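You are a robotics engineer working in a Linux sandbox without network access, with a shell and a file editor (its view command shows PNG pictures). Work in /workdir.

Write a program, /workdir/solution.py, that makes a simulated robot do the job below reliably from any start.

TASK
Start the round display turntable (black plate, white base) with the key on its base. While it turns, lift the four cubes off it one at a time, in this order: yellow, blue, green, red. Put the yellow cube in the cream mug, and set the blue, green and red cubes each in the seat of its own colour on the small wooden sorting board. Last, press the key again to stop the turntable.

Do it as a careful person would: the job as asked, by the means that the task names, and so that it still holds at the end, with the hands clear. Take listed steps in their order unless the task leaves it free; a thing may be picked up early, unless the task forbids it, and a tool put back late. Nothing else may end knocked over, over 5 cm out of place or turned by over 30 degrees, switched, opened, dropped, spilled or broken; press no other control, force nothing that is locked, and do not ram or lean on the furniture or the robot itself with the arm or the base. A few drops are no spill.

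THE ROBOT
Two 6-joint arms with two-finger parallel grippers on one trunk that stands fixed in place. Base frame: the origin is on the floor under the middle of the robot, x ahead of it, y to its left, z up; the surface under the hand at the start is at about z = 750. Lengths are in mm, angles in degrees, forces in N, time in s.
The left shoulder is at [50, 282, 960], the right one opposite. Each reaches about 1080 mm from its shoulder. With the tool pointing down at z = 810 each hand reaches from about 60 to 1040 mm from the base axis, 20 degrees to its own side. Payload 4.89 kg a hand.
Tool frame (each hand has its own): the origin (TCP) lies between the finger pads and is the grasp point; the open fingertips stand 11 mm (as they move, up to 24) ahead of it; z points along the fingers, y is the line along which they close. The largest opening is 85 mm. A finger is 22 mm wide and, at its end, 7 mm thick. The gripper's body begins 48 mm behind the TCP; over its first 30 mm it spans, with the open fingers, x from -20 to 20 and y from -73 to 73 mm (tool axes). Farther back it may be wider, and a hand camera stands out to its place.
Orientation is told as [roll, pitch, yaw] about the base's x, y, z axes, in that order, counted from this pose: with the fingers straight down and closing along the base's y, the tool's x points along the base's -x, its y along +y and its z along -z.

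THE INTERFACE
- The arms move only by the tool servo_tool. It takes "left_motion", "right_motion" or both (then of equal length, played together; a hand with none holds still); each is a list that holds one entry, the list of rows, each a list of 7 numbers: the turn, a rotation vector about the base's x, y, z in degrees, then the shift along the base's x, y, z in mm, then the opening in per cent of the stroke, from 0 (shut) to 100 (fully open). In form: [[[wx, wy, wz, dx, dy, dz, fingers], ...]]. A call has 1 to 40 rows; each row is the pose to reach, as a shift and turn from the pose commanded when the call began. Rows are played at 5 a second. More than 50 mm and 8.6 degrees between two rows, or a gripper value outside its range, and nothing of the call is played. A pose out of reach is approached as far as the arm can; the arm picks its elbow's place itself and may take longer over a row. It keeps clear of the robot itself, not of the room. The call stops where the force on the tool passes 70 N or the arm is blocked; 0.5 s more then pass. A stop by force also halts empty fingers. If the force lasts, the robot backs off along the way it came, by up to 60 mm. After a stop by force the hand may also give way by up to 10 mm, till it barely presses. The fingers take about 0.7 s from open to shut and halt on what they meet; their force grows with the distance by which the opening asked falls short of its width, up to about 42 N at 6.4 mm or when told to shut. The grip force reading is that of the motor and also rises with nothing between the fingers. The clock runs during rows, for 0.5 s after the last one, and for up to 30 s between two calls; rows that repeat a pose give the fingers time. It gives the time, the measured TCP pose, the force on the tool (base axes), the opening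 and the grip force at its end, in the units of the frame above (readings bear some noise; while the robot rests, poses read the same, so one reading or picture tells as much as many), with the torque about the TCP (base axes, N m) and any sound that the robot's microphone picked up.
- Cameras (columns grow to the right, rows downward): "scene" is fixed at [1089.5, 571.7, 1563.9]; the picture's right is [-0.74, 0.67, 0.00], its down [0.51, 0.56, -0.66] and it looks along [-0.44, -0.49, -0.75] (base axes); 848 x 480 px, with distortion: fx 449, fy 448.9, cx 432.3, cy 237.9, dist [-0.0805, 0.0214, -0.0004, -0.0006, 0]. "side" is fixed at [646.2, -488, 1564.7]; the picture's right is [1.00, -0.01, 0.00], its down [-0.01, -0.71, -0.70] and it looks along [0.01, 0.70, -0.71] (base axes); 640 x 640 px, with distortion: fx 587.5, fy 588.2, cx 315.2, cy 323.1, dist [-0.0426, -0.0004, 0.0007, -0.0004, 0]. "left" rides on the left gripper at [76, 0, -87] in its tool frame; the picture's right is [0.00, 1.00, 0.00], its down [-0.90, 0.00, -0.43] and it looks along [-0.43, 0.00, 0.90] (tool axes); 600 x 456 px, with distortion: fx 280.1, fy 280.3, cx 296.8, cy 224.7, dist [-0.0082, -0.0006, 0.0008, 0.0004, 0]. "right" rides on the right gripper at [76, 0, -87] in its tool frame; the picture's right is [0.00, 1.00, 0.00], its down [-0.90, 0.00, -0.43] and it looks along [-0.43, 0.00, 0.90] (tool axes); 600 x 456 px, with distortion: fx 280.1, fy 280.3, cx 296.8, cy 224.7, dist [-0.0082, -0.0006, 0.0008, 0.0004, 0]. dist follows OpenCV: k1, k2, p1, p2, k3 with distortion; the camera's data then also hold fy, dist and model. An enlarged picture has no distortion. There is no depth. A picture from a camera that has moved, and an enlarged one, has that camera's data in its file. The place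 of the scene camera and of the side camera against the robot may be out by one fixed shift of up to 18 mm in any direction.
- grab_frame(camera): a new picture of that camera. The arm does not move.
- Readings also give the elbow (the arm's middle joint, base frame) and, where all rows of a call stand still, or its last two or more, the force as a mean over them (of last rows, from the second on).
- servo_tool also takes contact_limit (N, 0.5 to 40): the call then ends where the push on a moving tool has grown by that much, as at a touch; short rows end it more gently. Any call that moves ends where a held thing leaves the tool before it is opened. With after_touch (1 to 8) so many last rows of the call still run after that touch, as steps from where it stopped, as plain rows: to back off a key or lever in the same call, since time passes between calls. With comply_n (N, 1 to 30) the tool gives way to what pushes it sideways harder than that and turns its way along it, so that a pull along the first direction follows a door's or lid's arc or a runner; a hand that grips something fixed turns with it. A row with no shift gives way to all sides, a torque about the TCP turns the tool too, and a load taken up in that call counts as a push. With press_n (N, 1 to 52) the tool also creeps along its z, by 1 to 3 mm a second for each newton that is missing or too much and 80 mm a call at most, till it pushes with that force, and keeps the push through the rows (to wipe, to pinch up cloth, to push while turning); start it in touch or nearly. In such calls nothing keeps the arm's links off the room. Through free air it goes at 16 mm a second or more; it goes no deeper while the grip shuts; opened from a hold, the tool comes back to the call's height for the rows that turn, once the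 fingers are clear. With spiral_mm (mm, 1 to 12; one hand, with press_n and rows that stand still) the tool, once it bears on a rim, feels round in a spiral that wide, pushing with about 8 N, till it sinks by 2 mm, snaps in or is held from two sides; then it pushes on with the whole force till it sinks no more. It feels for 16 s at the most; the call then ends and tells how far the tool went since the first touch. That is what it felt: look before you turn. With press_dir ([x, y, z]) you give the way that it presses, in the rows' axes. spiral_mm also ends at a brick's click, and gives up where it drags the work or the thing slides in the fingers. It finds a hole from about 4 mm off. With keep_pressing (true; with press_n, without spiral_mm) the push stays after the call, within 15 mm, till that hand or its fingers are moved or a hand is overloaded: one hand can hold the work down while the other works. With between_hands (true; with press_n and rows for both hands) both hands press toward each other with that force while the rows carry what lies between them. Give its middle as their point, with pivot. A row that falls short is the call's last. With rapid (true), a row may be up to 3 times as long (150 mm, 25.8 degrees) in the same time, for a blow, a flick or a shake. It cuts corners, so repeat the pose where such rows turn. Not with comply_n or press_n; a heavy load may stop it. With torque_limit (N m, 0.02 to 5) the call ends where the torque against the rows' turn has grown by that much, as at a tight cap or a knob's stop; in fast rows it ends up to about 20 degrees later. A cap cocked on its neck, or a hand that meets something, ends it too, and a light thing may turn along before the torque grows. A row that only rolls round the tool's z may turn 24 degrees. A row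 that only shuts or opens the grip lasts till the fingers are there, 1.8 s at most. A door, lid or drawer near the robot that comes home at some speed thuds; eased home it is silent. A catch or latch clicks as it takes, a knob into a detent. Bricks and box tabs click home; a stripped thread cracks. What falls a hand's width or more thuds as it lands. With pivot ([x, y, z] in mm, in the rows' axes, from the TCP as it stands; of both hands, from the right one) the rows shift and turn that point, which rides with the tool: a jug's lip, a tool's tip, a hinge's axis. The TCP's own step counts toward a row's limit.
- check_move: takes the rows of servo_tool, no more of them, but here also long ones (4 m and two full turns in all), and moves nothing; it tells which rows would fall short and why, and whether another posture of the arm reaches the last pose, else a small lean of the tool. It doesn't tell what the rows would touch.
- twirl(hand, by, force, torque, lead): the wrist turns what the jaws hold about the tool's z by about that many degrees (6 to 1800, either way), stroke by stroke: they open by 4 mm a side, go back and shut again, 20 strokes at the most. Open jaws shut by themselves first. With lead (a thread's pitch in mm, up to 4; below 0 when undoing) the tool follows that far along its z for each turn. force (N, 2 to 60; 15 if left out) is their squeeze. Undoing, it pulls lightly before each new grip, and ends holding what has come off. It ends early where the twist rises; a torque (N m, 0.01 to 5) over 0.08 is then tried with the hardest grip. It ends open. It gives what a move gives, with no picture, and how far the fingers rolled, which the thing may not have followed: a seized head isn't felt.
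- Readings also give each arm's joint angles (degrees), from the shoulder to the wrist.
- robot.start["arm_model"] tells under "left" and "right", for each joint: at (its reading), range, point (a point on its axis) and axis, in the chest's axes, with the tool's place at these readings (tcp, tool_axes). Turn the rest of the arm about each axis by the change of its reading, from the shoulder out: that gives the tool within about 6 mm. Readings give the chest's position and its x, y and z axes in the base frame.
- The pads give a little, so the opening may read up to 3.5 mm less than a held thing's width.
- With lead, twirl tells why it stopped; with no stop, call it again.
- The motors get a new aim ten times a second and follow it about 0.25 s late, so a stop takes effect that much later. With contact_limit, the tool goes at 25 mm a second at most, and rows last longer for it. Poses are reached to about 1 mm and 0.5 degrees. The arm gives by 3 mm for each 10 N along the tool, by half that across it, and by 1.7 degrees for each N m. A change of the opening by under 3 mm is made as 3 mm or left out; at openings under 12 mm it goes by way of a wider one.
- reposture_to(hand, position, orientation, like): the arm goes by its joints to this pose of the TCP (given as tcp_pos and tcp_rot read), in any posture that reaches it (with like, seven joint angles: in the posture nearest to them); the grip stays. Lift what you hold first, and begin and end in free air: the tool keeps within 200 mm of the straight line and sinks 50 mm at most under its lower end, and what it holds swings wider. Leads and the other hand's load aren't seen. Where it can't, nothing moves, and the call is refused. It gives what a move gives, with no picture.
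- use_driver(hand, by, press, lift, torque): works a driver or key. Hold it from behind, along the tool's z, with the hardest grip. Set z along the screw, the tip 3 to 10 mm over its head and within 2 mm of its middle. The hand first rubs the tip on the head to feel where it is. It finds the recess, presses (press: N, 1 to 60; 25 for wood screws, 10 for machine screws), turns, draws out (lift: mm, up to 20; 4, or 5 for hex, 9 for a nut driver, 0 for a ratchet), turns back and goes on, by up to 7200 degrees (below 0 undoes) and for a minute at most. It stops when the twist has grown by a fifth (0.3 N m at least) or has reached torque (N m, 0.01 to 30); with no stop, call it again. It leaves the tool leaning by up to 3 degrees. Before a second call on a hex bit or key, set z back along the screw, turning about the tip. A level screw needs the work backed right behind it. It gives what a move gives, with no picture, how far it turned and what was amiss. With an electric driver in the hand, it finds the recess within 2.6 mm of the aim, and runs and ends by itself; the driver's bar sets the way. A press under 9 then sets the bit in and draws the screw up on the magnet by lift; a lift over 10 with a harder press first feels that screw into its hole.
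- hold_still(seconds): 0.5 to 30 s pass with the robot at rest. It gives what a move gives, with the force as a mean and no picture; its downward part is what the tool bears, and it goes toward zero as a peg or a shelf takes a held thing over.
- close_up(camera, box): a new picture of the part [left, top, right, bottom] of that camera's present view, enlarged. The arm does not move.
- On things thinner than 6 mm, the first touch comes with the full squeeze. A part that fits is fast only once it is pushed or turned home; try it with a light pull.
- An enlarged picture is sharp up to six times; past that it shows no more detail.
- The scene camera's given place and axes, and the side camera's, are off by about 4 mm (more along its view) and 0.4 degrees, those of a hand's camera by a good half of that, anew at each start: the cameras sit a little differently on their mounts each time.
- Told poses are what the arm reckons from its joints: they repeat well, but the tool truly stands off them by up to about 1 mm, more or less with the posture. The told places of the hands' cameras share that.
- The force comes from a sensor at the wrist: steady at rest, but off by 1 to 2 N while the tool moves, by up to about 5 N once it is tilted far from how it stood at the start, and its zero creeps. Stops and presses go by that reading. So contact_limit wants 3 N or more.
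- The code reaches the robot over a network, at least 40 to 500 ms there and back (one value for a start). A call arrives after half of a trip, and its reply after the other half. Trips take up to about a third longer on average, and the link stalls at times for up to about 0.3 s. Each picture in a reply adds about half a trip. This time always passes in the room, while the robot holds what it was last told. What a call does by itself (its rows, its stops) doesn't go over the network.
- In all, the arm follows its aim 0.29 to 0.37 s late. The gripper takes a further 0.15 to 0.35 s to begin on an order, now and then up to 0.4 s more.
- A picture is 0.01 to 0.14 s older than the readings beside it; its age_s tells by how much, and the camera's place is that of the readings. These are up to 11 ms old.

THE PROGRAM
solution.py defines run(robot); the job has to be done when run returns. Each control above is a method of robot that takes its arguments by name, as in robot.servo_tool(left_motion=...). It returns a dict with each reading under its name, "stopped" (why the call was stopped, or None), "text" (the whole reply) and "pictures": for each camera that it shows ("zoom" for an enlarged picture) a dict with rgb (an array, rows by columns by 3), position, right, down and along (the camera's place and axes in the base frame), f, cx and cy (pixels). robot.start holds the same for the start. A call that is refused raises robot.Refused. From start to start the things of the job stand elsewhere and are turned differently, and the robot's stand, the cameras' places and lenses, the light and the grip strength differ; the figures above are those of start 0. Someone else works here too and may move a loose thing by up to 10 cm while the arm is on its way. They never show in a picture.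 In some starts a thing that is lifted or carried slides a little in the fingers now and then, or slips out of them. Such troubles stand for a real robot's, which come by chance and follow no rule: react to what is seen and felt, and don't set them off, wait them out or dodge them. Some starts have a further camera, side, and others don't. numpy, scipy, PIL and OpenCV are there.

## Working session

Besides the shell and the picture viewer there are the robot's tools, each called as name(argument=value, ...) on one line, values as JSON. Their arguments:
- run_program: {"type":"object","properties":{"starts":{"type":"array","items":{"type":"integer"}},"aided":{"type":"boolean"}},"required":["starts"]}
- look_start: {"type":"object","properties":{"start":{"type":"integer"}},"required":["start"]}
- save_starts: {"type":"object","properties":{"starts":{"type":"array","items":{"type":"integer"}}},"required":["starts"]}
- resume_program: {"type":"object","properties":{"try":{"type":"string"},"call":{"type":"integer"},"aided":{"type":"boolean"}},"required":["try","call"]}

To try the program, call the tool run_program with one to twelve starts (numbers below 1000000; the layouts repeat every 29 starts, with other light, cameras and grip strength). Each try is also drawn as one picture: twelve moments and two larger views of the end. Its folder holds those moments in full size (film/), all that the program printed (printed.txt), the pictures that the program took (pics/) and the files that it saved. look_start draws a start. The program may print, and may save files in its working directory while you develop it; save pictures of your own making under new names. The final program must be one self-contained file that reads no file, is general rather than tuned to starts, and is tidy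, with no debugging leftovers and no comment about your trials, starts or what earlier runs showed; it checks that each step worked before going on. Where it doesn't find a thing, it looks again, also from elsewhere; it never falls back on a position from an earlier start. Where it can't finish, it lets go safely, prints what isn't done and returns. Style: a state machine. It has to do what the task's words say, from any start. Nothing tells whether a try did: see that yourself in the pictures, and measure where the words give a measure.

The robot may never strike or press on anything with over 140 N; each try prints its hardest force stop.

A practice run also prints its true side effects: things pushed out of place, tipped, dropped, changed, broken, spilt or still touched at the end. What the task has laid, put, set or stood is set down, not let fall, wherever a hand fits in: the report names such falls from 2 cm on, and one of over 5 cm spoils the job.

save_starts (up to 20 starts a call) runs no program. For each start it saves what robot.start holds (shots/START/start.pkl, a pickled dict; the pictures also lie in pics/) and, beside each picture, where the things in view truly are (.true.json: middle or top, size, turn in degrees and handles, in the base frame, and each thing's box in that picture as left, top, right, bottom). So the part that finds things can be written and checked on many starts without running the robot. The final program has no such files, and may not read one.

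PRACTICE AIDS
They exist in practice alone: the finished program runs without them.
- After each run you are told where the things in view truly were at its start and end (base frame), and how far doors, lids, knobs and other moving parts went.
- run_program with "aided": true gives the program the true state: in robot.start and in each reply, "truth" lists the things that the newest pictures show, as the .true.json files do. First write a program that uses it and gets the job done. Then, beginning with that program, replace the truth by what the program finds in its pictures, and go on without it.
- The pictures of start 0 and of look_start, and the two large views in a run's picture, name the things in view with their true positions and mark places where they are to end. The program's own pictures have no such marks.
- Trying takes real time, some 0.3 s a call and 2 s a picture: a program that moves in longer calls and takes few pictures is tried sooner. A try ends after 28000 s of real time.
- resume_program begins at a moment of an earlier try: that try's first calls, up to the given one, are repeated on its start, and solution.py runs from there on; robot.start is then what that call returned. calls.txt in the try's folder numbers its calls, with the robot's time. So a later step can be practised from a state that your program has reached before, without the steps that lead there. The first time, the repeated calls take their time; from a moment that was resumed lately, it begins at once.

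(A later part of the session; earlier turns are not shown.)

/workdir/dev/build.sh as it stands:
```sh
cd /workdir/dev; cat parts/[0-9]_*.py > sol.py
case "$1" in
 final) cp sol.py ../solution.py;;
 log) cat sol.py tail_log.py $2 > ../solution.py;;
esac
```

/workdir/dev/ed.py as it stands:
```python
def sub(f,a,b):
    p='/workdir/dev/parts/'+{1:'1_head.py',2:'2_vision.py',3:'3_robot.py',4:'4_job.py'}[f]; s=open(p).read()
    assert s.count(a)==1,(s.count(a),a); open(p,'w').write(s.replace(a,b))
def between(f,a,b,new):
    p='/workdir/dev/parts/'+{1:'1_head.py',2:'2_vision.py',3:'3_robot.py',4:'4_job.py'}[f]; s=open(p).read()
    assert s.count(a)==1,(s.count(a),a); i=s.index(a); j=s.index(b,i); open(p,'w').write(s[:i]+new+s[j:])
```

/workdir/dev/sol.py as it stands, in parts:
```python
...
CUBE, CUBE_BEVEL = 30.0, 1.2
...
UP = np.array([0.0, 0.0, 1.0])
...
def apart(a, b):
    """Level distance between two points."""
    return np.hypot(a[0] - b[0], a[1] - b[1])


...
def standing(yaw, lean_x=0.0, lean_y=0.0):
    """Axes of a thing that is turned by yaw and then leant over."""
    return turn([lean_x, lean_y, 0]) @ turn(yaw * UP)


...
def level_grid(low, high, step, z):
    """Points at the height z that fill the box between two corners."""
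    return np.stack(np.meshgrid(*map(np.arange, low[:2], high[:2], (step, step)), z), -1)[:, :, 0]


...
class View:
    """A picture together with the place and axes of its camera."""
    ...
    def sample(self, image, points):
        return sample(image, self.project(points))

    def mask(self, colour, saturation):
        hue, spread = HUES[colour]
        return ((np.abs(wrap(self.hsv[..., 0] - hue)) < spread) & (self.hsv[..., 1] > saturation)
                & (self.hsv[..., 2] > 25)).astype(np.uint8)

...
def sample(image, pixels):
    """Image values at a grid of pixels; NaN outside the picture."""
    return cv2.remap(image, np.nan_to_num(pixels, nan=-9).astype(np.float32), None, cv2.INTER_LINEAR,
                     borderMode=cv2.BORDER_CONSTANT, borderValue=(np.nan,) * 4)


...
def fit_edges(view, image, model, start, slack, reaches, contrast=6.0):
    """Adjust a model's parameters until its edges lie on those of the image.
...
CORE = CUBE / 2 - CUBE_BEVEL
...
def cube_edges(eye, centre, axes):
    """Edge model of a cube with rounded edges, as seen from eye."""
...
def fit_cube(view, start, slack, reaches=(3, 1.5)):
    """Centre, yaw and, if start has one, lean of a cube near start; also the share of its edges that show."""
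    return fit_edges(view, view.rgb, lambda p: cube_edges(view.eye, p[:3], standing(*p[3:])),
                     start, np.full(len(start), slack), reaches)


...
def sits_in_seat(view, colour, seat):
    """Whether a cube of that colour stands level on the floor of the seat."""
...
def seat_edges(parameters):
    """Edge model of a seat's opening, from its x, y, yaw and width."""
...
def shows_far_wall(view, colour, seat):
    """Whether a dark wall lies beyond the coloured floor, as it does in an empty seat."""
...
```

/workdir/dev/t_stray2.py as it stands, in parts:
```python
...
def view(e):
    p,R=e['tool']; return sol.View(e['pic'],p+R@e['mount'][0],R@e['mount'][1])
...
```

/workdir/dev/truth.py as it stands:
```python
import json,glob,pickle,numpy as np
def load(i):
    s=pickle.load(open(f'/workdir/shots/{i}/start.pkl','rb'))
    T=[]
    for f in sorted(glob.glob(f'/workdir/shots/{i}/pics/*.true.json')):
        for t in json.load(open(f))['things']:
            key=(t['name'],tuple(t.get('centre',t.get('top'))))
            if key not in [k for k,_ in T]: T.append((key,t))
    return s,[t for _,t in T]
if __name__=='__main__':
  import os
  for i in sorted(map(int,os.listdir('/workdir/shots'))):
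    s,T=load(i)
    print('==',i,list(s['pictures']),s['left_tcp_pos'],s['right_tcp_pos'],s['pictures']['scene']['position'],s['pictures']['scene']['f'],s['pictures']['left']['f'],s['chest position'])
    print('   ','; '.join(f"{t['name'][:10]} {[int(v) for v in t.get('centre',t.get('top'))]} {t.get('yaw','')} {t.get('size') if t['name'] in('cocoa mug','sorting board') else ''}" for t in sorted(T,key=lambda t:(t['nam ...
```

```bash
cd /workdir/dev; cat parts/4_job.py
```

```text
# ---------------------------------------------------------------------------- the job

class State(Enum):
    SURVEY = auto()
    START = auto()
    PICK = auto()
    PLACE = auto()
    CHECK = auto()
    REVIEW = auto()
    STOP = auto()
    SEARCH = auto()
    GIVE_UP = auto()
    DONE = auto()


class Lost(Trouble):
    """A thing is not where it was last seen."""

    def __init__(self, name):
        super().__init__(f"the {name} is not seen where it was expected")
        self.name = name


Held = namedtuple("Held", "centre pitch")  # a cube in the tool frame
Grasp = namedtuple("Grasp", "centre yaw tilt angle")  # angle: the plate's turn since the cube was seen
Obstacle = namedtuple("Obstacle", "centre radius top")
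Search = namedtuple("Search", "name leads outlooks resume")


def distance_to_way(point, start, end):
    way = at_height(end - start, 0)
    share = np.clip((point - start) @ way / max(way @ way, 1e-6), 0, 1)
    return apart(point, start + share * way)


def grasp_position(centre, axes):
    """Where the TCP stands to hold a cube by its upper half."""
    depth = GRASP_DEPTH - 8 * np.hypot(*axes[:2, 2])
    return centre + (CUBE / 2 - depth) * UP - FINGERTIP * axes[:, 2]


class Job:
    """The state machine. Each state does one step, checks it and names the next state."""

    def __init__(self, robot):
        self.robot = robot
        pictures = robot.start["pictures"]
        self.hands = [Hand(robot, side) for side in ("left", "right")]
        self.hand = None  # the one that works; the other is parked
        self.fixed_cameras = [name for name in ("scene", "side") if name in pictures]
        self.first_views = [View(pictures[name]) for name in self.fixed_cameras]
        self.first_views += [hand.view_of(pictures[hand.side]) for hand in self.hands if hand.side in pictures]
        self.places = {}  # the last sighting of each thing
        self.to_do = list(ORDER)
        self.held = None
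        self.started = False
        self.turning = False  # None while it is not known
        self.mark = None  # time and bearing of the plate's mark
        self.mark_steps = []  # (seconds, degrees) between sightings of the mark
        self.sought = None
        self.attempt = 0  # earlier visits to the present state for the present cube

    def run(self):
        steps = {State.SURVEY: self.survey, State.START: self.start, State.PICK: self.pick,
                 State.PLACE: self.place, State.CHECK: self.check, State.REVIEW: self.review,
                 State.STOP: self.stop, State.SEARCH: self.search, State.GIVE_UP: self.give_up}
        visits = Counter()
        state = State.SURVEY
        while state is not State.DONE:
            self.attempt = visits[state, len(self.to_do)]
            visits[state, len(self.to_do)] += 1
            if self.attempt >= MOST_VISITS:
                print(f"{state.name} does not succeed.")
                state = State.GIVE_UP
            try:
                state = steps[state]()
            except (Trouble, self.robot.Refused) as trouble:
                print(f"{state.name}: {trouble}")
                state = self.recover(state, trouble)
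        self.report()

    def recover(self, state, trouble):
        """The state to go on with after a step has failed."""
        if self.held and self.hand.gap < HELD_GAP[0]:
            print(f"The {self.cube} has slipped out of the fingers.")
            self.note_let_go()
            return State.CHECK
        if isinstance(trouble, Lost):
            return self.seek(trouble.name, state)
        return state

    def report(self):
        undone = [] if self.started else ["starting the turntable"]
        undone += [f"placing the {colour} cube" for colour in self.to_do]
        undone += [] if self.turning is False else ["stopping the turntable"]
        print("Not done: " + ", ".join(undone) + "." if undone else "The job is done.")

    # ---- what is known

    @property
    def colour(self):
        return self.to_do[0]

    @property
    def cube(self):
        return f"{self.colour} cube"

    @property
    def target(self):
        return f"{self.colour} seat" if self.colour in SEATED else "mug"

    @property
    def plate(self):
        return self.places["turntable"].position

    @property
    def speed(self):
        """The plate's speed in degrees a second; long intervals count most."""
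        seconds, degrees = np.array(self.mark_steps or [(1.0, 0.0)]).T
        return seconds @ degrees / (seconds @ seconds)

    def on_plate(self, centre):
        return centre[2] > PLATE_TOP + CUBE / 2 - 1 and apart(centre, self.plate) < PLATE_RADIUS

    def may_rest(self, centre):
        """Whether the present cube can lie there: on the plate, or lower down and not far off its way."""
        if centre[2] > PLATE_TOP or apart(centre, self.plate) < PLATE_RADIUS:
            return self.on_plate(centre)
        return distance_to_way(centre, self.plate, self.places[self.target].position) < STRAY_CUBE

    def detect(self, name, view):
        """Sightings of the named thing in a view, best first, as far as they lie in the work place."""
        if name == "turntable":
            return find_turntable(view)
        if name.endswith("cube"):
            return find_cubes(view, self.colour, self.may_rest)
        found = find_mug(view) if name == "mug" else find_seats(view, name.split()[0])
        return [seen for seen in found if apart(seen.position, self.plate) < WORK_RADIUS]

    def sight(self, name, view):
        """Note where a view shows the named thing. Returns how far off it was expected."""
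        found = self.detect(name, view)
        if not found:
            raise Lost(name)
        miss = apart(self.places[name].position, found[0].position)
        self.note(name, found[0])
        return miss

    def note(self, name, seen):
        """Keep a sighting. The seats lie in one row, so where one has shifted the others have too."""
        before, self.places[name] = self.places.get(name), seen
        if before is None or name not in SEATS:
            return
        for other in self.places.keys() & SEATS:
            way = bearing(self.places[other].position - before.position)
            steps = abs(SEATS.index(other) - SEATS.index(name))
            place = seen.position + steps * SEAT_SPACING * heading(way + wrap(seen.yaw - way, 90))
            if apart(place, self.places[other].position) > 4:
                self.places[other] = seen._replace(position=place)

    def note_let_go(self):
        """The cube has left the hand and is taken to lie below it."""
        self.held = None
        self.places[self.cube] = Sighting(at_height(self.hand.position, RESTING_HEIGHTS[0]))

    def obstacles(self):
        stacked = len(self.to_do) - bool(self.held)
        shapes = {"turntable": [(PLATE_RADIUS + 5, PLATE_TOP), (0.71 * CUBE, PLATE_TOP + CUBE * stacked)],
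                  "key": [(25, KEY_TOP)], "mug": [(MUG_RADIUS + 10, MUG_RIM)]}
        for colour, seat in zip(SEATED, SEATS):
            filled = [] if colour in self.to_do else [(0.6 * CUBE, SEAT_FLOOR + CUBE)]
            shapes[seat] = [(1.3 * SEAT_WIDTH, BOARD_TOP), *filled]
        return [Obstacle(self.places[name].position, *shape)
                for name in shapes if name in self.places for shape in shapes[name]]

    # ---- getting about

    def clear_height(self, start, end, axes):
        """The height at which the TCP takes the hand and its load over all between two points."""
        tops = [obstacle.top for obstacle in self.obstacles()
                if distance_to_way(obstacle.centre, start, end) < obstacle.radius + HAND_RADIUS]
        lowest = (HAND_CORNERS @ axes[2]).min()
        if self.held:
            lowest = min(lowest, self.held.centre @ axes[2] - 0.7 * CUBE)
        return max([SEAT_FLOOR + CUBE, *tops]) + CLEARANCE - lowest

    def travel(self, position, axes):
        """Go up as far as is needed, across, and down to the pose."""
        start, frame = self.hand.aim
        clear = max(self.clear_height(start, position, tool) for tool in (frame, axes))
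        corners = [(at_height(start, clear), frame)] if start[2] < clear else []
        corners += [(at_height(position, clear), axes)] if position[2] < clear else []
        self.hand.move(*corners, (position, axes))

    def park(self, hand):
        start, frame = hand.aim
        rest = at_height(hand.arm.base[:2] + PARKING * [1, hand.arm.side], PARKING_HEIGHT)
        hand.move((at_height(start, max(start[2], SAFE_HEIGHT)), frame), (rest, pointing(0)))

    def use(self, hand):
        """Make this the working hand and get the other out of its way."""
        if hand is not self.hand:
            self.park(next(other for other in self.hands if other is not hand))
            self.hand = hand

    def choose_hand(self, *points):
        """Work with the hand that has to lean least to stand over the points. Returns that lean."""
        def lean(arm):
            tilts = [arm.least_tilt(arm.azimuth(point), lambda _: [point + 40 * UP, point + 130 * UP])
                     for point in points]
            return MOST_TILT if None in tilts else max(tilts)

        def effort(hand):
            return leans[hand] + 0.02 * apart(points[0], hand.arm.base) + 8 * (hand is not self.hand)

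        leans = {hand: lean(hand.arm) for hand in ([self.hand] if self.held else self.hands)}
        self.use(min(leans, key=effort))
        return leans[self.hand]

    def hover(self, point, distance, aim, yaw=None, tilt=0.0):
        """Bring the camera to where it sees point from that distance, aim degrees off the fingers.

        Repeated attempts look from somewhat different places.
        """
        distance += 25 * (self.attempt % 3)
        tilt += 5 * (self.attempt % 2)

        def position(axes):
            ray = axes @ [-np.sin(np.radians(aim)), 0, np.cos(np.radians(aim))]
            tcp = point - distance * ray - axes @ CAMERA_PLACE
            short = max(self.clear_height(tcp, tcp, axes) - tcp[2], 0)
            return tcp + ray * short / min(ray[2], -0.5)

        arm = self.hand.arm
        for yaw in (arm.azimuth(point) if yaw is None else yaw, arm.azimuth(point)):
            lean = arm.least_tilt(yaw, lambda axes: [position(axes)], tilt)
            if lean is not None:
                return self.travel(position(pointing(yaw, lean)), pointing(yaw, lean))
        raise Trouble("the place to look from is out of reach")

    # ---- finding things

    def survey(self):
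        """Find the turntable, the mug and the seats in the first pictures."""
        for name in ("turntable", "mug", *SEATS):
            if name not in self.places:
                found = best_first([seen for view in self.first_views for seen in self.detect(name, view)])
                if not found:
                    raise Lost(name)
                self.places[name] = found[0]
        return State.START

    def fixed_view(self, camera):
        if self.hand and not self.held:
            self.park(self.hand)
        return View(self.robot.grab_frame(camera=camera)["pictures"][camera])

    def sweep_view(self, hand, inward, tilt):
        self.use(hand)
        yaw = -hand.arm.side * inward
        self.travel(at_height(hand.arm.base + SWEEP_RADIUS * heading(yaw), SWEEP_HEIGHT), pointing(yaw, tilt))
        return hand.look()

    def seek(self, name, resume):
        """Plan the search for a thing: its last place first, then whatever other viewpoints suggest."""
        hands = [self.hand] if self.held else sorted(self.hands, key=lambda hand: hand is not self.hand)
        outlooks = [partial(self.fixed_view, camera) for camera in self.fixed_cameras]
        outlooks += [partial(self.sweep_view, hand, inward, tilt)
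                     for hand in hands for inward in (25, 55, -5) for tilt in (0, 30)]
        self.sought = Search(name, [self.places[name]] if name in self.places else [], outlooks, resume)
        return State.SEARCH

    def search(self):
        """Look down on each lead from well above until the lost thing shows."""
        name, leads, outlooks, resume = self.sought
        while leads or outlooks:
            if not leads:
                leads += self.detect(name, outlooks.pop(0)())[:1]
                continue
            lead = leads.pop(0).position
            self.choose_hand(lead)
            self.hover(lead, FAR_LOOK, 12, tilt=9)
            if not self.held:
                self.hand.set_opening(OPEN)
            found = self.detect(name, self.hand.look())
            if found:
                self.note(name, found[0])
                return resume
        print(f"The {name} is nowhere to be seen.")
        return State.GIVE_UP

    # ---- the turntable

    def note_mark(self, view, time):
        """Follow the plate's mark. Returns how far it lies off a steady turn, 0 if that is not told."""
        angle = mark_angle(view, self.plate)
        if angle is None:
            return 0.0
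        before, self.mark = self.mark, (time, angle)
        if before is None:
            return 0.0
        seconds = time - before[0]
        surprise = wrap(angle - before[1] - self.speed * seconds)
        if not self.mark_steps or abs(surprise) < 15 + seconds:
            self.mark_steps.append((seconds, self.speed * seconds + surprise))
        return surprise

    def watch_plate(self):
        """Tell from the plate's mark whether it turns, and how fast."""
        self.hover(self.plate, NEAR_LOOK, 14, self.hand.yaw)
        self.mark, self.mark_steps = None, []
        for _ in range(5):
            view, time = self.hand.timed_look()
            self.sight("turntable", view)
            self.note_mark(view, time)
            if self.mark_steps:
                break
        self.turning = bool(abs(self.speed) > 3)

    def find_key_below(self):
        """Stand over the key, the fingers closing toward the plate's axis, and see it from there."""
        self.choose_hand(self.plate)
        key = self.places.pop("key", None)
        for attempt in range(5):
            if key:
                azimuth = self.hand.arm.azimuth(key.position)
                axes = pointing(azimuth + wrap(key.yaw + 90 - azimuth, 180))
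                height = max(self.clear_height(key.position, key.position, axes), KEY_TOP + 110)
                self.travel(at_height(key.position, height + 15 * (self.attempt % 3)), axes)
            else:
                self.hover(self.plate, NEAR_LOOK + 20 * attempt, 14, tilt=6 * attempt)
            self.hand.set_opening(OPEN)
            view = self.hand.look()
            self.sight("turntable", view)
            expected, key = key, next(iter(find_key(view, self.plate)), None)
            if key:
                self.places["key"] = key
                if expected and apart(expected.position, key.position) < 10:
                    return key
        raise Trouble("the key is not seen")

    def press_key(self):
        key, hand = self.find_key_below(), self.hand
        height, axes = hand.aim[0][2], hand.aim[1]
        ready = key.position + heading(key.yaw) + (FINGERTIP + 11) * UP
        hand.set_opening(SHUT)
        hand.move((at_height(ready, height), axes))
        blocked = hand.feel(ready, 8)
        if not blocked:
            self.turning = None
            depths = [*np.arange(1.5, 21.1, 1.5), 13, 1]
            hand.play([(ready - depth * UP, axes, SHUT) for depth in depths], contact_limit=6, after_touch=2)
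        hand.move((at_height(ready, height), axes), step=25.0)
        hand.set_opening(OPEN)
        if blocked:
            raise Trouble("something was in the way above the key")

    def switch(self, on):
        """Press the key unless the plate already does as wanted, then see what it does."""
        if self.turning is None:
            self.watch_plate()
        if self.turning != on:
            self.press_key()
            self.watch_plate()
        if self.turning != on:
            raise Trouble("the plate does not turn" if on else "the plate still turns")

    def start(self):
        self.switch(on=True)
        self.started = True
        return State.PICK

    def stop(self):
        self.switch(on=False)
        self.park(self.hand)
        return State.DONE

    # ---- picking

    def carried(self, cube, angle):
        """A cube's centre and yaw after the plate has turned on by angle."""
        if not self.on_plate(cube.position):
            return cube.position, cube.yaw
        return self.plate + standing(angle) @ (cube.position - self.plate), cube.yaw + angle

    def haunt(self, cube):
        """The point that a cube keeps near: the plate's axis if it rides on the plate."""
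        return at_height(self.plate, cube.position[2]) if self.on_plate(cube.position) else cube.position

    def plan_grasp(self, cube, tilt):
        """The roomiest grasp that the arm reaches; on the plate that includes when to shut."""
        arm, obstacles = self.hand.arm, self.obstacles()
        riding = self.on_plate(cube.position)
        if riding and apart(cube.position, self.plate) < CUBE:
            obstacles = [obstacle for obstacle in obstacles if apart(obstacle.centre, self.plate) > 1]
        sweep = 0.25 * self.speed if riding else 0.0

        def cost(grasp):
            parts = grasp.centre + HAND_PARTS @ standing(grasp.yaw).T
            crowding = sum(max(obstacle.radius + 15 - apart(part, obstacle.centre), 0)
                           for part in parts for obstacle in obstacles if part[2] < obstacle.top + 1)
            return (crowding + 0.1 * abs(wrap(grasp.yaw + sweep - arm.azimuth(grasp.centre)))
                    + 0.03 * abs(wrap(grasp.yaw - self.hand.yaw)) + 0.02 * apart(grasp.centre, arm.base))

        options = []
        for angle in np.arange(0.0, 360.0, 5.0) if riding else [0.0]:
            centre, yaw = self.carried(cube, angle)
            offset = wrap(yaw - arm.azimuth(centre), 90)
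            options += [Grasp(centre, arm.azimuth(centre) + twist, tilt, angle)
                        for twist in (offset, offset - np.copysign(90, offset))]
        for grasp, least in product(sorted(options, key=cost)[:12], (tilt, 0.0)):
            lean = arm.least_tilt(grasp.yaw, lambda axes: [grasp_position(grasp.centre, axes) + 60 * UP], least)
            if lean is not None:
                return grasp._replace(tilt=lean)
        raise Trouble(f"the {self.cube} is out of reach")

    def pick(self):
        """Hover over the next cube, see it afresh, and lift it if it is where it was expected."""
        stacked = at_height(self.plate, PLATE_TOP + CUBE * (len(self.to_do) - 0.5))
        cube = self.places.setdefault(self.cube, Sighting(stacked))
        tilt = self.choose_hand(cube.position, self.places[self.target].position)
        expected = self.haunt(cube)
        self.hover(expected, CUBE_LOOK, 20, self.plan_grasp(cube, tilt).yaw)
        self.hand.set_opening(OPEN)
        view, time = self.hand.timed_look()
        if self.on_plate(cube.position):
            self.sight("turntable", view)
            if abs(self.note_mark(view, time)) > 45:
                self.turning = None
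                return State.START
        self.sight(self.cube, view)
        cube = self.places[self.cube]
        if np.linalg.norm(self.haunt(cube) - expected) > 20:
            return State.PICK
        self.take(cube, time, self.plan_grasp(cube, tilt))
        return State.PLACE

    def await_turn(self, cube, seen_at, grasp):
        """Wait till the plate has nearly brought the cube round.

        Returns the delay to keep before shutting, and how far the plate will have turned by then.
        """
        least = DIVE_TIME + 2 * ROW_TIME
        if not self.on_plate(cube.position):
            return least, 0.0
        # A cube on the plate's axis shows the same pose after each quarter turn.
        period = (90 if apart(cube.position, self.plate) < 4 else 360) / abs(self.speed)
        while True:
            begin = self.hand.next_motion_time() - seen_at
            delay = (grasp.angle / self.speed - begin - least) % period + least
            if delay < 5.5:
                return delay, self.speed * (begin + delay)
            self.hand.wait(min(delay - 5.0, 30.0))

    def take(self, cube, seen_at, grasp):
        """Come down on a cube, going along with the plate, shut the fingers and lift it."""
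        hand = self.hand
        speed = self.speed if self.on_plate(cube.position) else 0.0
        lean = standing(0, *cube.lean)

        def pose(seconds, angle):
            """The hand's pose so long after the order to shut, given the plate's angle at that order."""
            swept = speed * min(seconds, FOLLOW_TIME)
            axes = lean @ pointing(grasp.yaw + swept, grasp.tilt)
            moments = -DIVE_TIME, -DIVE_TIME + 0.6, LIFT_TIME, LIFT_TIME + 0.6
            height = np.interp(seconds, moments, [GRASP_DEPTH + 9, 0, 0, 30])
            return grasp_position(self.carried(cube, angle + swept)[0], axes) + height * lean[:, 2], axes

        ready, axes = pose(-DIVE_TIME, grasp.angle)
        hand.opening = GRASP_OPENING
        self.travel(at_height(ready, max(self.clear_height(ready, ready, axes), ready[2] + 15)), axes)
        if hand.feel(ready, 8):
            raise Trouble(f"something was in the way above the {self.cube}")
        delay, angle = self.await_turn(cube, seen_at, grasp)
        times = ROW_TIME * np.arange(1, round((delay + LIFT_TIME) / ROW_TIME) + 5) - delay
        stopped = hand.play([(*pose(max(t, -DIVE_TIME), angle), SHUT if t > 0 else GRASP_OPENING) for t in times])
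        position, axes = pose(0, angle)
        if not stopped and HELD_GAP[0] < hand.gap < HELD_GAP[1]:
            self.held = Held(axes.T @ (self.carried(cube, angle)[0] - position), grasp.tilt)
            return
        if not stopped and hand.gap > HELD_GAP[1]:
            hand.feel(at_height(hand.aim[0], position[2] - 2), 4, 15)
        hand.set_opening(GRASP_OPENING)
        hand.rise(40)
        raise Trouble(stopped or f"the fingers did not shut squarely on the {self.cube}")

    # ---- placing

    def check_grip(self):
        if self.hand.gap < HELD_GAP[0]:
            raise Trouble("the fingers are empty")

    def place(self):
        """Hover over the cube's target, see both afresh, and set the cube down there."""
        target = self.places[self.target]
        yaw = self.hand.arm.azimuth(target.position)
        if self.colour in SEATED:
            yaw += wrap(target.yaw - yaw, 90)
            self.hover(target.position, NEAR_LOOK, 13, yaw, max(self.held.pitch, 0.0))
        else:
            self.hover(target.position, RIM_LOOK, 12)
        self.check_grip()
        view = self.hand.look()
        self.note_held(view)
        if self.sight(self.target, view) > 25:
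            return State.PLACE
        if self.colour in SEATED:
            self.put_in_seat(self.places[self.target], yaw)
        else:
            self.put_in_mug(self.places["mug"].position)
        return State.CHECK

    def note_held(self, view):
        """See how the cube sits between the fingers now."""
        for seen in find_held_cube(View(view.picture, *self.hand.mount()), self.colour, *self.held)[:1]:
            swung = abs(seen.yaw - self.held.pitch) > 6
            self.held = Held(seen.position, seen.yaw if swung else self.held.pitch)

    def bring_over(self, centre, yaw):
        """Bring the held cube's centre to a point, as level as the arm's reach allows."""
        tilt = self.hand.arm.least_tilt(yaw, lambda axes: [centre - axes @ self.held.centre], self.held.pitch)
        if tilt is None:
            raise Trouble(f"the {self.target} is out of reach")
        axes = pointing(yaw, tilt)
        position = centre - axes @ self.held.centre
        self.hand.move((position + 10 * UP, axes), (position, axes), step=20.0)
        self.check_grip()

    def lower_held(self, centre, creep):
        """Take the held cube straight to a point. Returns its centre's height at a touch, or None."""
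        touched = self.hand.feel(centre - self.hand.aim[1] @ self.held.centre, 4, creep)
        self.check_grip()
        return (self.hand.position + self.hand.axes @ self.held.centre)[2] if touched else None

    def release(self, opening, rise):
        self.note_let_go()
        self.hand.set_opening(opening)
        self.hand.rise(rise)

    def put_in_mug(self, mug):
        """Reach into the mug until the fingers' flanks meet its rim, ease off and let go."""
        yaw = self.hand.arm.azimuth(mug)
        # Leaning fingers need more room on the near side of the mouth.
        mouth = mug + heading(yaw) * np.clip(0.5 * self.held.pitch, 0, 9)
        self.bring_over(mouth + CUBE * UP, yaw)
        height = self.lower_held(at_height(mouth, MUG_FLOOR + CUBE), 60)
        if height is None or height > MUG_RIM - CUBE / 2 + 3:
            raise Trouble("the cube has met the mug's rim" if height else "no mug was felt")
        self.hand.rise(6)
        self.release(MUG_OPENING, 65)

    def put_in_seat(self, seat, yaw):
        """Lower the cube into its seat and let go once it stands on the floor."""
        seated = seat.position + CUBE / 2 * UP
        self.bring_over(seated + (CUBE + 5) * UP, yaw + wrap(seat.yaw - yaw, 90))
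        height = self.lower_held(seated - 6 * UP, 22)
        if height is None or not -4 < height - seated[2] < 7:
            raise Trouble("the cube has not come down on the seat's floor")
        self.release(SEAT_OPENING, 35)

    def shows_in_target(self, farther):
        target = self.places[self.target]
        if self.colour in SEATED:
            self.hover(target.position, CUBE_LOOK + farther, 22, self.hand.yaw)
            return sits_in_seat(self.hand.look(), self.colour, target)
        self.hover(target.position, MUG_LOOK + 2 * farther, 3)
        view = self.hand.look()
        self.sight("mug", view)
        return shows_in_mug(view, self.places["mug"].position, self.colour)

    def lies_in_target(self):
        if self.shows_in_target(0) or self.shows_in_target(70):
            return True
        print(f"The {self.cube} is not seen in the {self.target}.")
        return False

    def check(self):
        """See that the cube lies in its target; if it does not, it is sought and taken again."""
        if not self.lies_in_target():
            return self.seek(self.cube, State.PICK)
        print(f"The {self.cube} is in the {self.target}.")
        self.to_do.pop(0)
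        return State.PICK if self.to_do else State.REVIEW

    def review(self):
        """See that no seated cube has been disturbed by the work beside it."""
        for colour in reversed(SEATED):
            self.to_do = [colour]
            if not self.lies_in_target():
                return self.seek(self.cube, State.PICK)
        self.to_do = []
        return State.STOP

    # ---- giving up

    def put_back(self):
        """Bring the held cube over the middle of the plate."""
        self.hover(self.plate, NEAR_LOOK, 13, tilt=self.held.pitch)
        self.sight("turntable", self.hand.look())
        axes = self.hand.aim[1]
        position = self.plate - axes @ self.held.centre
        self.travel(at_height(position, self.clear_height(position, position, axes)), axes)

    def set_down(self):
        """Lower the held cube onto whatever is below it and let go."""
        self.hand.feel(at_height(self.hand.aim[0], TABLE + FINGERTIP), 4, np.inf)
        self.release(GRASP_OPENING, 50)

    def give_up(self):
        """Leave things safe: nothing in the hand, the plate at rest and the hand clear."""
        steps = [self.put_back, self.set_down] if self.held else []
        steps += [] if self.turning is False else [partial(self.switch, on=False)]
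        steps += [lambda: self.park(self.hand)] if self.hand else []
        for step in steps:
            try:
                step()
            except (Trouble, self.robot.Refused) as trouble:
                print(f"GIVE_UP: {trouble}")
        return State.DONE


def run(robot):
    Job(robot).run()
```

```bash
cd /workdir/dev; cat tail_log.py; cat fault_drop.py; cat summ.py; cat data.py
```

```text
# ---- development harness (not in the final program)
import pickle as _pickle, traceback as _tb
_FAULT = None
class _Spy:
    def __init__(s, robot):
        s._r = robot; s.start = robot.start; s.Refused = robot.Refused; s.log = []; s.was = {}; s.job = None; s.out = open('trace.txt', 'w')
        s.note('start', robot.start)
    def note(s, name, o):
        tag = '/'.join(f.name for f in _tb.extract_stack() if f.name in ('survey','search','start','stop','pick','take','place','check','review','give_up','watch_plate','find_key_below','press_key','put_in_mug','put_in_seat','park','sweep_view','fixed_view','feel'))
        if s.job and s.job.to_do: tag += ':' + s.job.to_do[0]
        s.log.append(dict(tag=tag if name != 'start' else 'start', reply={k: v for k, v in o.items() if k not in ('pictures', 'text')}, pics={c: {k: v for k, v in p.items() if k != 'rgb'} for c, p in o.get('pictures', {}).items()}))
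        h = s.job.hand.side if s.job and s.job.hand else 'left'
        extra = [l for l in o.get('text', '').split('\n') if l.startswith(('heard', 'a touch'))]
        if 'time' in o: print(len(s.log) - 1, name, tag, o['time'], h, o[h + '_tcp_pos'], o[h + '_tcp_rot'], 'F', o[h + '_contact_force'], 'gap', o[h + '_finger_gap'], (o['stopped'] or '')[:110], extra, file=s.out, flush=True)
        else: print(len(s.log) - 1, name, tag, file=s.out, flush=True)
        if s.job:
            now = {k: (np.round(v.position, 1).tolist(), round(float(v.yaw), 1), round(float(v.score), 2)) for k, v in s.job.places.items()}
            now['held'] = s.job.held and (np.round(s.job.held.centre, 1).tolist(), round(float(s.job.held.pitch), 1)); now['speed'] = round(float(s.job.speed), 2)
                if s.was.get(k) != v: print('        >', k, v, file=s.out)
            s.was = now
    def __getattr__(s, name):
        def call(**k):
            o = _FAULT(s, name, k) if _FAULT else None
            if o is None: o = getattr(s._r, name)(**k)
            s.note(name, o); return o
        return call
def run(robot):
    spy = _Spy(robot); spy.job = Job(spy)
    try: spy.job.run()
    finally: _pickle.dump(spy.log, open('log.pkl', 'wb'))

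import random as _random
_plan = None
def _FAULT(spy, name, k):
    global _plan
    job = spy.job
    if _plan is None:
        rng = _random.Random(str(spy.start['left_tcp_pos']) + str(spy.start['pictures']['scene']['f']) + 'a')
        _plan = {c: (rng.choice(['travel', 'travel', 'travel', 'over', 'lift', 'lower']), rng.random()) for c in rng.sample(ORDER, 3)}
        print('PLAN', {c: (p, round(x, 2)) for c, (p, x) in _plan.items()})
    if name != 'servo_tool' or not job or not job.to_do or job.colour not in _plan: return
    phase, x = _plan[job.colour]; stack = [f.name for f in _tb.extract_stack()]
    key = job.hand.side + '_motion' if job.hand else None
    if key not in k: return
    rows = k[key][0]
    if phase == 'lift' and 'take' in stack and rows[-1][6] == 0 and not job.held: r = len(rows) - 3 + int(2 * x)
    elif phase == 'travel' and 'place' in stack and 'hover' in stack: r = int(x * (len(rows) - 1))
    elif phase == 'over' and 'bring_over' in stack: r = int(x * (len(rows) - 1))
    elif phase == 'lower' and 'lower_held' in stack: r = int(x * 4)
    else: return
    del _plan[job.colour]
    rows = rows[:r] + [row[:6] + [48] for row in rows[r:r + 3]]
    spy._r.servo_tool(**{key: [rows]})
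    o = spy._r.servo_tool(**{key: [[[0] * 6 + [0]] * 2]})
    o['stopped'] = 'INJECTED drop at ' + str(o[job.hand.side + '_tcp_pos'])
    return o
import sys,glob,re,os
for d in sorted(glob.glob('/workdir/runs/'+sys.argv[1]+'_start*'),key=lambda d:int(d.split('start')[1])):
    L=open(d+'/trace.txt').read().split('\n')
    held=[re.sub(r'[\[\]\(\),]','',l.split('held ')[1]) for l in L if '> held' in l and 'None' not in l]
    pairs=[]
    for a,b in zip(held[::2],held[1::2]):
        a,b=[list(map(float,x.split())) for x in (a,b)]; pairs.append('(%.1f %.1f %.1f %.0f|%.0f)'%(b[0]-a[0],b[1]-a[1],b[2]-a[2],b[3]-a[3],a[3]))
    touch=[re.search(r'\[[-\d.]+, [-\d.]+, ([\d.]+)\]',l).group(1) for l in L if re.search(r'put_in_\w+/(lower_held/)?feel',l)]
    stops=[l[:150] for l in L if 'stopped in' in l and 'changed by as much' not in l]
    print(d.split('/')[-1],' '.join(pairs),touch,stops)
"""All saved pictures with truth: yields dict(tag, cam, pic, last, T, src)"""
import glob,numpy as np,pickle,os
from truth import load; from runs import load_run,rgb
def mugxy(T):
    for t in T:
        if t['name']=='cocoa mug': return np.array(t['top'][:2])
    for m in T:
        if m['name']=='mug': a=np.radians(m['yaw']); return np.array([m['centre'][0]-19*np.cos(a),m['centre'][1]-19*np.sin(a)])
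def shots():
    for i in sorted(map(int,os.listdir('/workdir/shots'))):
        s,T=load(i)
        for c,p in s['pictures'].items(): yield dict(tag='start',cam=c,pic=p,last=s,T=T,src=i,now=T)
def runs(pat='/workdir/runs/00[45]_start*'):
    for d in sorted(glob.glob(pat)):
        i=int(d.split('start')[1]); s,T=load(i%29)
        for e in load_run(d):
            if e['tag']=='start' or e['cam']=='zoom': continue
            rgb(e); yield dict(tag=e['tag'],cam=e['cam'],pic=e['pic'],last=e['last'],T=T+(e['truth'] or []),src=i,now=e['truth'],file=e['file'])
import sol
from scipy.spatial.transform import Rotation as Rot
def tool(last,h): return np.array(last[h+'_tcp_pos']),Rot.from_euler('xyz',last[h+'_tcp_rot'],degrees=True).as_matrix()@sol.FINGERS_DOWN
def calibrated(pat='/workdir/runs/00[45]_start*',verbose=False):
    """run pictures with calibrated views"""
    import itertools
    for src,es in itertools.groupby(runs(pat),key=lambda e:e['file'].split('/')[3]):
        es=list(es); M={}
        for e in es:
            h=e['cam']
            if h in('left','right') and e['last'][h+'_finger_gap']>84:
                m=sol.find_camera_mount(e['pic'],e['last'][h+'_finger_gap'])
                if verbose: print(src,e['tag'],h,(m[0]-sol.CAMERA_PLACE).round(2),sol.turn_between(sol.CAMERA_AXES,m[1]).round(2),round(m[2],2))
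                if h not in M or m[2]>M[h][2]: M[h]=m
        for e in es:
            h=e['cam']
            if h not in M: continue
            p,R=tool(e['last'],h); e['mount']=M[h]; e['tool']=p,R
            e['view']=sol.View(e['pic'],p+R@M[h][0],R@M[h][1]); yield e
```

```bash
cd /workdir/dev; cat > t_seated2.py <<'E'
from sol import *; import sol,pickle,os
L=pickle.load(open('/tmp/seated.pkl','rb'))
def feats(v,colour,seat):
    def top_edges(p):
        pts,al,ri=cube_edges(v.eye,p[:3],standing(p[3]))
        return pts,al,ri*(pts[:,2:]>p[2]+CORE-1)
    ex=np.r_[seat.position+15*UP,seat.yaw]; out=[]
    for f,s in (fit_cube(v,ex,1.5), fit_edges(v,v.rgb,top_edges,ex,[1.5]*4,(3,1.5)), fit_edges(v,v.rgb,top_edges,ex,[3]*4,(4,2,1.5))):
        top = level_grid((-12, -12), (13, 13), 3.0, CUBE / 2) @ standing(f[3]).T + f[:3]
        col = np.nan_to_num(v.sample(np.float32(v.mask(colour, 0.2)), top)).mean()
        out.append((s,col,apart(f,ex),f[2]-ex[2]))
    return np.array(out)
R=[]
for e in L:
    v=View(e['pic'],e['eye'],e['axes']); R.append((e,feats(v,e['col'],e['seat'])))
np.set_printoptions(linewidth=200,suppress=True)
G=[r for r in R if r[0]['good'] and r[0]['own']]
print(len(G)); print(np.percentile([r[1].ravel() for r in G],[0,1,5,50,95,100],axis=0).round(2))
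print('good, weakest')
for e,f in sorted(G,key=lambda r:r[1][0,0])[:10]: print(f.ravel().round(2),e['file'],e['col'])
print('good, weakest top')
for e,f in sorted(G,key=lambda r:r[1][1,0])[:8]: print(f.ravel().round(2),e['file'],e['col'])
print('bad')
B=[r for r in R if not r[0]['good'] and r[1][:,1].max()>0.6]
for e,f in sorted(B,key=lambda r:-r[1][1,0])[:14]: print(f.ravel().round(2),e['file'],e['col'])
E
sh build.sh; python t_seated2.py
```

```text
181
[[ 0.25  0.07  0.09 -1.8   0.25  0.04  0.01 -1.85  0.25  0.05  0.03 -2.46]
 [ 0.33  0.27  0.1  -1.26  0.41  0.27  0.08 -1.48  0.44  0.27  0.11 -2.25]
 [ 0.62  1.    0.21 -0.88  0.72  0.97  0.17 -1.18  0.78  1.    0.19 -1.32]
 [ 0.8   1.    0.78  0.35  0.97  1.    0.78  0.07  1.    1.    0.85  0.12]
 [ 0.98  1.    1.6   1.44  1.    1.    1.47  1.06  1.    1.    1.77  1.39]
 [ 1.    1.    2.1   3.07  1.    1.    1.98  2.29  1.    1.    2.37  5.32]]
good, weakest
[ 0.25  0.32  0.96  0.01  0.44  0.32  0.96 -0.03  0.47  0.32  1.31  0.44] 016_start2/pics/118_left.png green
[ 0.31  0.07  1.71  1.33  0.25  0.04  0.81 -0.04  0.25  0.05  0.59 -0.49] 016_start2/pics/116_left.png green
[ 0.33  0.1   0.25  1.56  0.31  0.08  0.35 -0.4   0.31  0.09  1.43  0.76] 017_start2/pics/116_left.png green
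[0.36 0.37 1.16 0.82 0.47 0.37 0.97 0.54 0.47 0.37 1.03 0.98] 017_start2/pics/118_left.png green
[ 0.52  1.    0.27 -0.03  0.75  0.9   1.3  -0.47  1.    1.    1.88  0.48] 013_start39/pics/065_right.png blue
[ 0.57  1.    0.28  0.24  0.69  0.89  0.78 -0.32  1.    1.    1.68 -0.42] 013_start39/pics/085_right.png green
[ 0.61  1.    0.73  1.4   0.69  0.94  0.08  1.03  0.88  1.    0.66 -2.46] 009_start21/pics/107_left.png red
[0.61 1.   1.57 1.74 0.81 1.   1.56 1.41 0.84 1.   1.57 1.39] 015_start23/pics/087_right.png blue
[ 0.62  1.    0.6  -0.44  0.75  1.    0.26 -1.    1.    1.    1.23 -1.38] 011_start28/pics/089_left.png green
[0.62 1.   0.99 0.57 0.94 1.   0.9  0.22 0.94 1.   0.91 0.25] 014_start9/pics/123_right.png blue
good, weakest top
[ 0.31  0.07  1.71  1.33  0.25  0.04  0.81 -0.04  0.25  0.05  0.59 -0.49] 016_start2/pics/116_left.png green
[ 0.33  0.1   0.25  1.56  0.31  0.08  0.35 -0.4   0.31  0.09  1.43  0.76] 017_start2/pics/116_left.png green
[ 0.25  0.32  0.96  0.01  0.44  0.32  0.96 -0.03  0.47  0.32  1.31  0.44] 016_start2/pics/118_left.png green
[0.36 0.37 1.16 0.82 0.47 0.37 0.97 0.54 0.47 0.37 1.03 0.98] 017_start2/pics/118_left.png green
[ 0.77  0.95  1.69  3.07  0.66  1.    0.81 -0.02  0.88  1.    1.69 -0.57] 011_start28/pics/108_left.png red
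[ 0.61  1.    0.73  1.4   0.69  0.94  0.08  1.03  0.88  1.    0.66 -2.46] 009_start21/pics/107_left.png red
[ 0.57  1.    0.28  0.24  0.69  0.89  0.78 -0.32  1.    1.    1.68 -0.42] 013_start39/pics/085_right.png green
[ 0.66  0.89  0.31  2.31  0.69  0.97  0.66 -0.14  1.    1.    2.21 -0.34] 015_start21/pics/090_left.png blue
bad
[ 0.45  0.95  1.59 -2.72  0.62  0.95  1.11 -0.48  0.66  0.95  5.28  8.08] 014_start6/pics/141_right.png green
[0.39 0.78 0.77 0.73 0.62 0.76 1.7  0.84 0.62 0.76 1.88 1.07] 015_start23/pics/063_right.png blue
[ 0.39  0.92  1.31 -2.67  0.62  0.91  0.47 -2.7   0.66  0.91  0.07 -2.1 ] 015_start23/pics/104_right.png green
[0.36 0.95 0.41 0.63 0.62 0.92 0.7  0.68 0.66 0.91 0.83 0.45] 015_start6/pics/105_right.png green
[0.41 0.56 0.57 3.3  0.59 0.67 2.83 2.16 0.72 0.67 4.   4.58] 014_start1/pics/065_left.png blue
[0.39 0.92 0.38 1.58 0.59 0.92 1.22 0.13 0.59 0.92 1.26 0.2 ] 014_start6/pics/063_right.png blue
[0.46 0.96 0.36 0.13 0.59 0.93 0.63 0.78 0.53 0.94 0.48 0.52] 014_start6/pics/138_right.png green
[ 0.46  0.95  1.2  -1.11  0.59  0.95  1.07 -0.1   0.59  0.96  3.95  6.29] 015_start6/pics/107_right.png green
[ 0.45  0.85  1.17 -1.65  0.56  0.85  0.95 -0.02  0.5   0.85  0.91 -0.39] 014_start1/pics/104_left.png green
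[ 0.39  0.84  0.98  0.09  0.56  0.86  1.22 -0.12  0.56  0.86  1.24 -0.09] 014_start9/pics/064_right.png blue
[ 0.36  0.86  0.78 -1.01  0.53  0.79  2.09 -1.68  0.69  0.87  0.91 -2.19] 014_start21/pics/200_right.png green
[ 0.39  0.86  0.57  0.07  0.53  0.85  1.42 -0.7   0.56  0.85  2.05 -2.34] 014_start21/pics/202_right.png green
[0.46 0.9  1.29 1.82 0.5  0.9  1.3  0.97 0.56 0.88 1.71 2.49] 014_start6/pics/065_right.png blue
[ 0.27  0.85  1.55 -2.26  0.5   0.86  1.85  0.72  0.5   0.85  2.52  1.81] 015_start14/pics/105_left.png green
```

```bash
cd /workdir/dev; cat >> t_seated2.py <<'E'
print('----')
def far(e): return shows_far_wall(View(e['pic'],e['eye'],e['axes']),e['col'],e['seat'])
ok=[(e,f) for e,f in G if f[0,1]>0.6]
m=np.array([(f[0,0]+f[2,0])/2 for e,f in ok]); print('good mean',np.sort(m)[:8].round(2),'top',np.sort([f[2,0] for e,f in ok])[:8].round(2),'far wall in good',sum(far(e) for e,f in ok))
for e,f in sorted(B,key=lambda r:-(r[1][0,0]+r[1][2,0]))[:14]: print(round((f[0,0]+f[2,0])/2,2),far(e),f[0].round(2),e['file'])
print('bad without far wall')
for e,f in sorted([r for r in B if not far(r[0])],key=lambda r:-(r[1][0,0]+r[1][2,0]))[:14]: print(round((f[0,0]+f[2,0])/2,2),f[0].round(2),f[2].round(2),e['file'])
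E
python t_seated2.py | sed -n '/----/,$p'
```

```text
----
good mean [0.69 0.7  0.72 0.72 0.73 0.73 0.73 0.73] top [0.72 0.72 0.75 0.75 0.75 0.78 0.78 0.81] far wall in good 0
0.56 True [0.41 0.56 0.57 3.3 ] 014_start1/pics/065_left.png
0.56 True [0.3  0.63 1.04 2.39] 014_start3/pics/107_right.png
0.55 False [ 0.45  0.95  1.59 -2.72] 014_start6/pics/141_right.png
0.53 True [ 0.54  0.56  1.27 -1.12] 014_start21/pics/067_left.png
0.53 False [ 0.46  0.95  1.2  -1.11] 015_start6/pics/107_right.png
0.52 False [ 0.39  0.92  1.31 -2.67] 015_start23/pics/104_right.png
0.52 False [ 0.36  0.86  0.78 -1.01] 014_start21/pics/200_right.png
0.51 False [0.46 0.9  1.29 1.82] 014_start6/pics/065_right.png
0.51 True [0.39 0.78 0.77 0.73] 015_start23/pics/063_right.png
0.51 False [0.36 0.95 0.41 0.63] 015_start6/pics/105_right.png
0.5 False [0.46 0.96 0.36 0.13] 014_start6/pics/138_right.png
0.49 False [0.39 0.92 0.38 1.58] 014_start6/pics/063_right.png
0.48 True [ 0.38  0.56  1.   -0.22] 015_start21/pics/067_left.png
0.48 False [0.39 0.86 0.57 0.07] 014_start21/pics/202_right.png
bad without far wall
0.55 [ 0.45  0.95  1.59 -2.72] [0.66 0.95 5.28 8.08] 014_start6/pics/141_right.png
0.53 [ 0.46  0.95  1.2  -1.11] [0.59 0.96 3.95 6.29] 015_start6/pics/107_right.png
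0.52 [ 0.39  0.92  1.31 -2.67] [ 0.66  0.91  0.07 -2.1 ] 015_start23/pics/104_right.png
0.52 [ 0.36  0.86  0.78 -1.01] [ 0.69  0.87  0.91 -2.19] 014_start21/pics/200_right.png
0.51 [0.46 0.9  1.29 1.82] [0.56 0.88 1.71 2.49] 014_start6/pics/065_right.png
0.51 [0.36 0.95 0.41 0.63] [0.66 0.91 0.83 0.45] 015_start6/pics/105_right.png
0.5 [0.46 0.96 0.36 0.13] [0.53 0.94 0.48 0.52] 014_start6/pics/138_right.png
0.49 [0.39 0.92 0.38 1.58] [0.59 0.92 1.26 0.2 ] 014_start6/pics/063_right.png
0.48 [0.39 0.86 0.57 0.07] [ 0.56  0.85  2.05 -2.34] 014_start21/pics/202_right.png
0.48 [0.39 0.84 0.98 0.09] [ 0.56  0.86  1.24 -0.09] 014_start9/pics/064_right.png
0.47 [ 0.45  0.85  1.17 -1.65] [ 0.5   0.85  0.91 -0.39] 014_start1/pics/104_left.png
0.46 [0.3  0.84 0.38 0.1 ] [ 0.62  0.82  1.2  -3.83] 015_start21/pics/107_left.png
0.43 [0.43 0.94 1.76 0.52] [ 0.44  0.96  2.5  -1.3 ] 015_start1/pics/146_left.png
0.41 [0.41 0.8  1.1  2.52] [ 0.41  0.85  1.44 -1.81] 015_start1/pics/105_left.png
```

```bash
cd /workdir/dev; cp -r parts parts_v3; python - <<'E'
from ed import *
between(2,'def sits_in_seat(','def seat_edges(','''def sits_in_seat(view, colour, seat):
    """Whether a cube of that colour stands level on the floor of the seat.

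    The edges of its top count doubly, since its sides may merge with the seat.
    """
    def top_edges(p):
        points, along, rising = cube_edges(view.eye, p[:3], standing(p[3]))
        return points, along, rising * (points[:, 2:] > p[2] + CORE - 1)

    expected = np.r_[seat.position + CUBE / 2 * UP, seat.yaw]
    fitted, share = fit_cube(view, expected, 1.5)
    _, top_share = fit_edges(view, view.rgb, top_edges, expected, [3.0] * 4, (4, 2, 1.5))
    top = level_grid((-12, -12), (13, 13), 3.0, CUBE / 2) @ standing(fitted[3]).T + fitted[:3]
    coloured = np.nan_to_num(view.sample(np.float32(view.mask(colour, 0.2)), top)).mean()
    return ((share + top_share) / 2 > 0.62 and coloured > 0.8
            and apart(fitted, expected) < 3.5 and fitted[2] < expected[2] + 5)


''')
E
sh build.sh; cat > t_seated3.py <<'E'
from sol import *; import pickle
L=pickle.load(open('/tmp/seated.pkl','rb'))
from collections import Counter
C=Counter()
for e in L:
    r=bool(sits_in_seat(View(e['pic'],e['eye'],e['axes']),e['col'],e['seat'])); C[e['good'],e['own'],r]+=1
    if r!=e['good']: print(e['file'],e['col'],e['good'],e['own'])
print(C)
E
python t_seated3.py; awk 'length>110{print FILENAME": "FNR": "length}' parts/*.py
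```

```text
016_start2/pics/116_left.png blue True False
016_start2/pics/116_left.png green True True
016_start2/pics/118_left.png green True True
017_start2/pics/116_left.png green True True
017_start2/pics/118_left.png green True True
Counter({(True, True, True): 177, (False, True, False): 68, (True, True, False): 4, (True, False, True): 2, (False, False, False): 2, (True, False, False): 1})
parts/2_vision.py: 230: 115
parts/2_vision.py: 255: 111
parts/2_vision.py: 436: 113
parts/3_robot.py: 71: 118
parts/4_job.py: 52: 111
parts/4_job.py: 412: 112
parts/4_job.py: 476: 114
```

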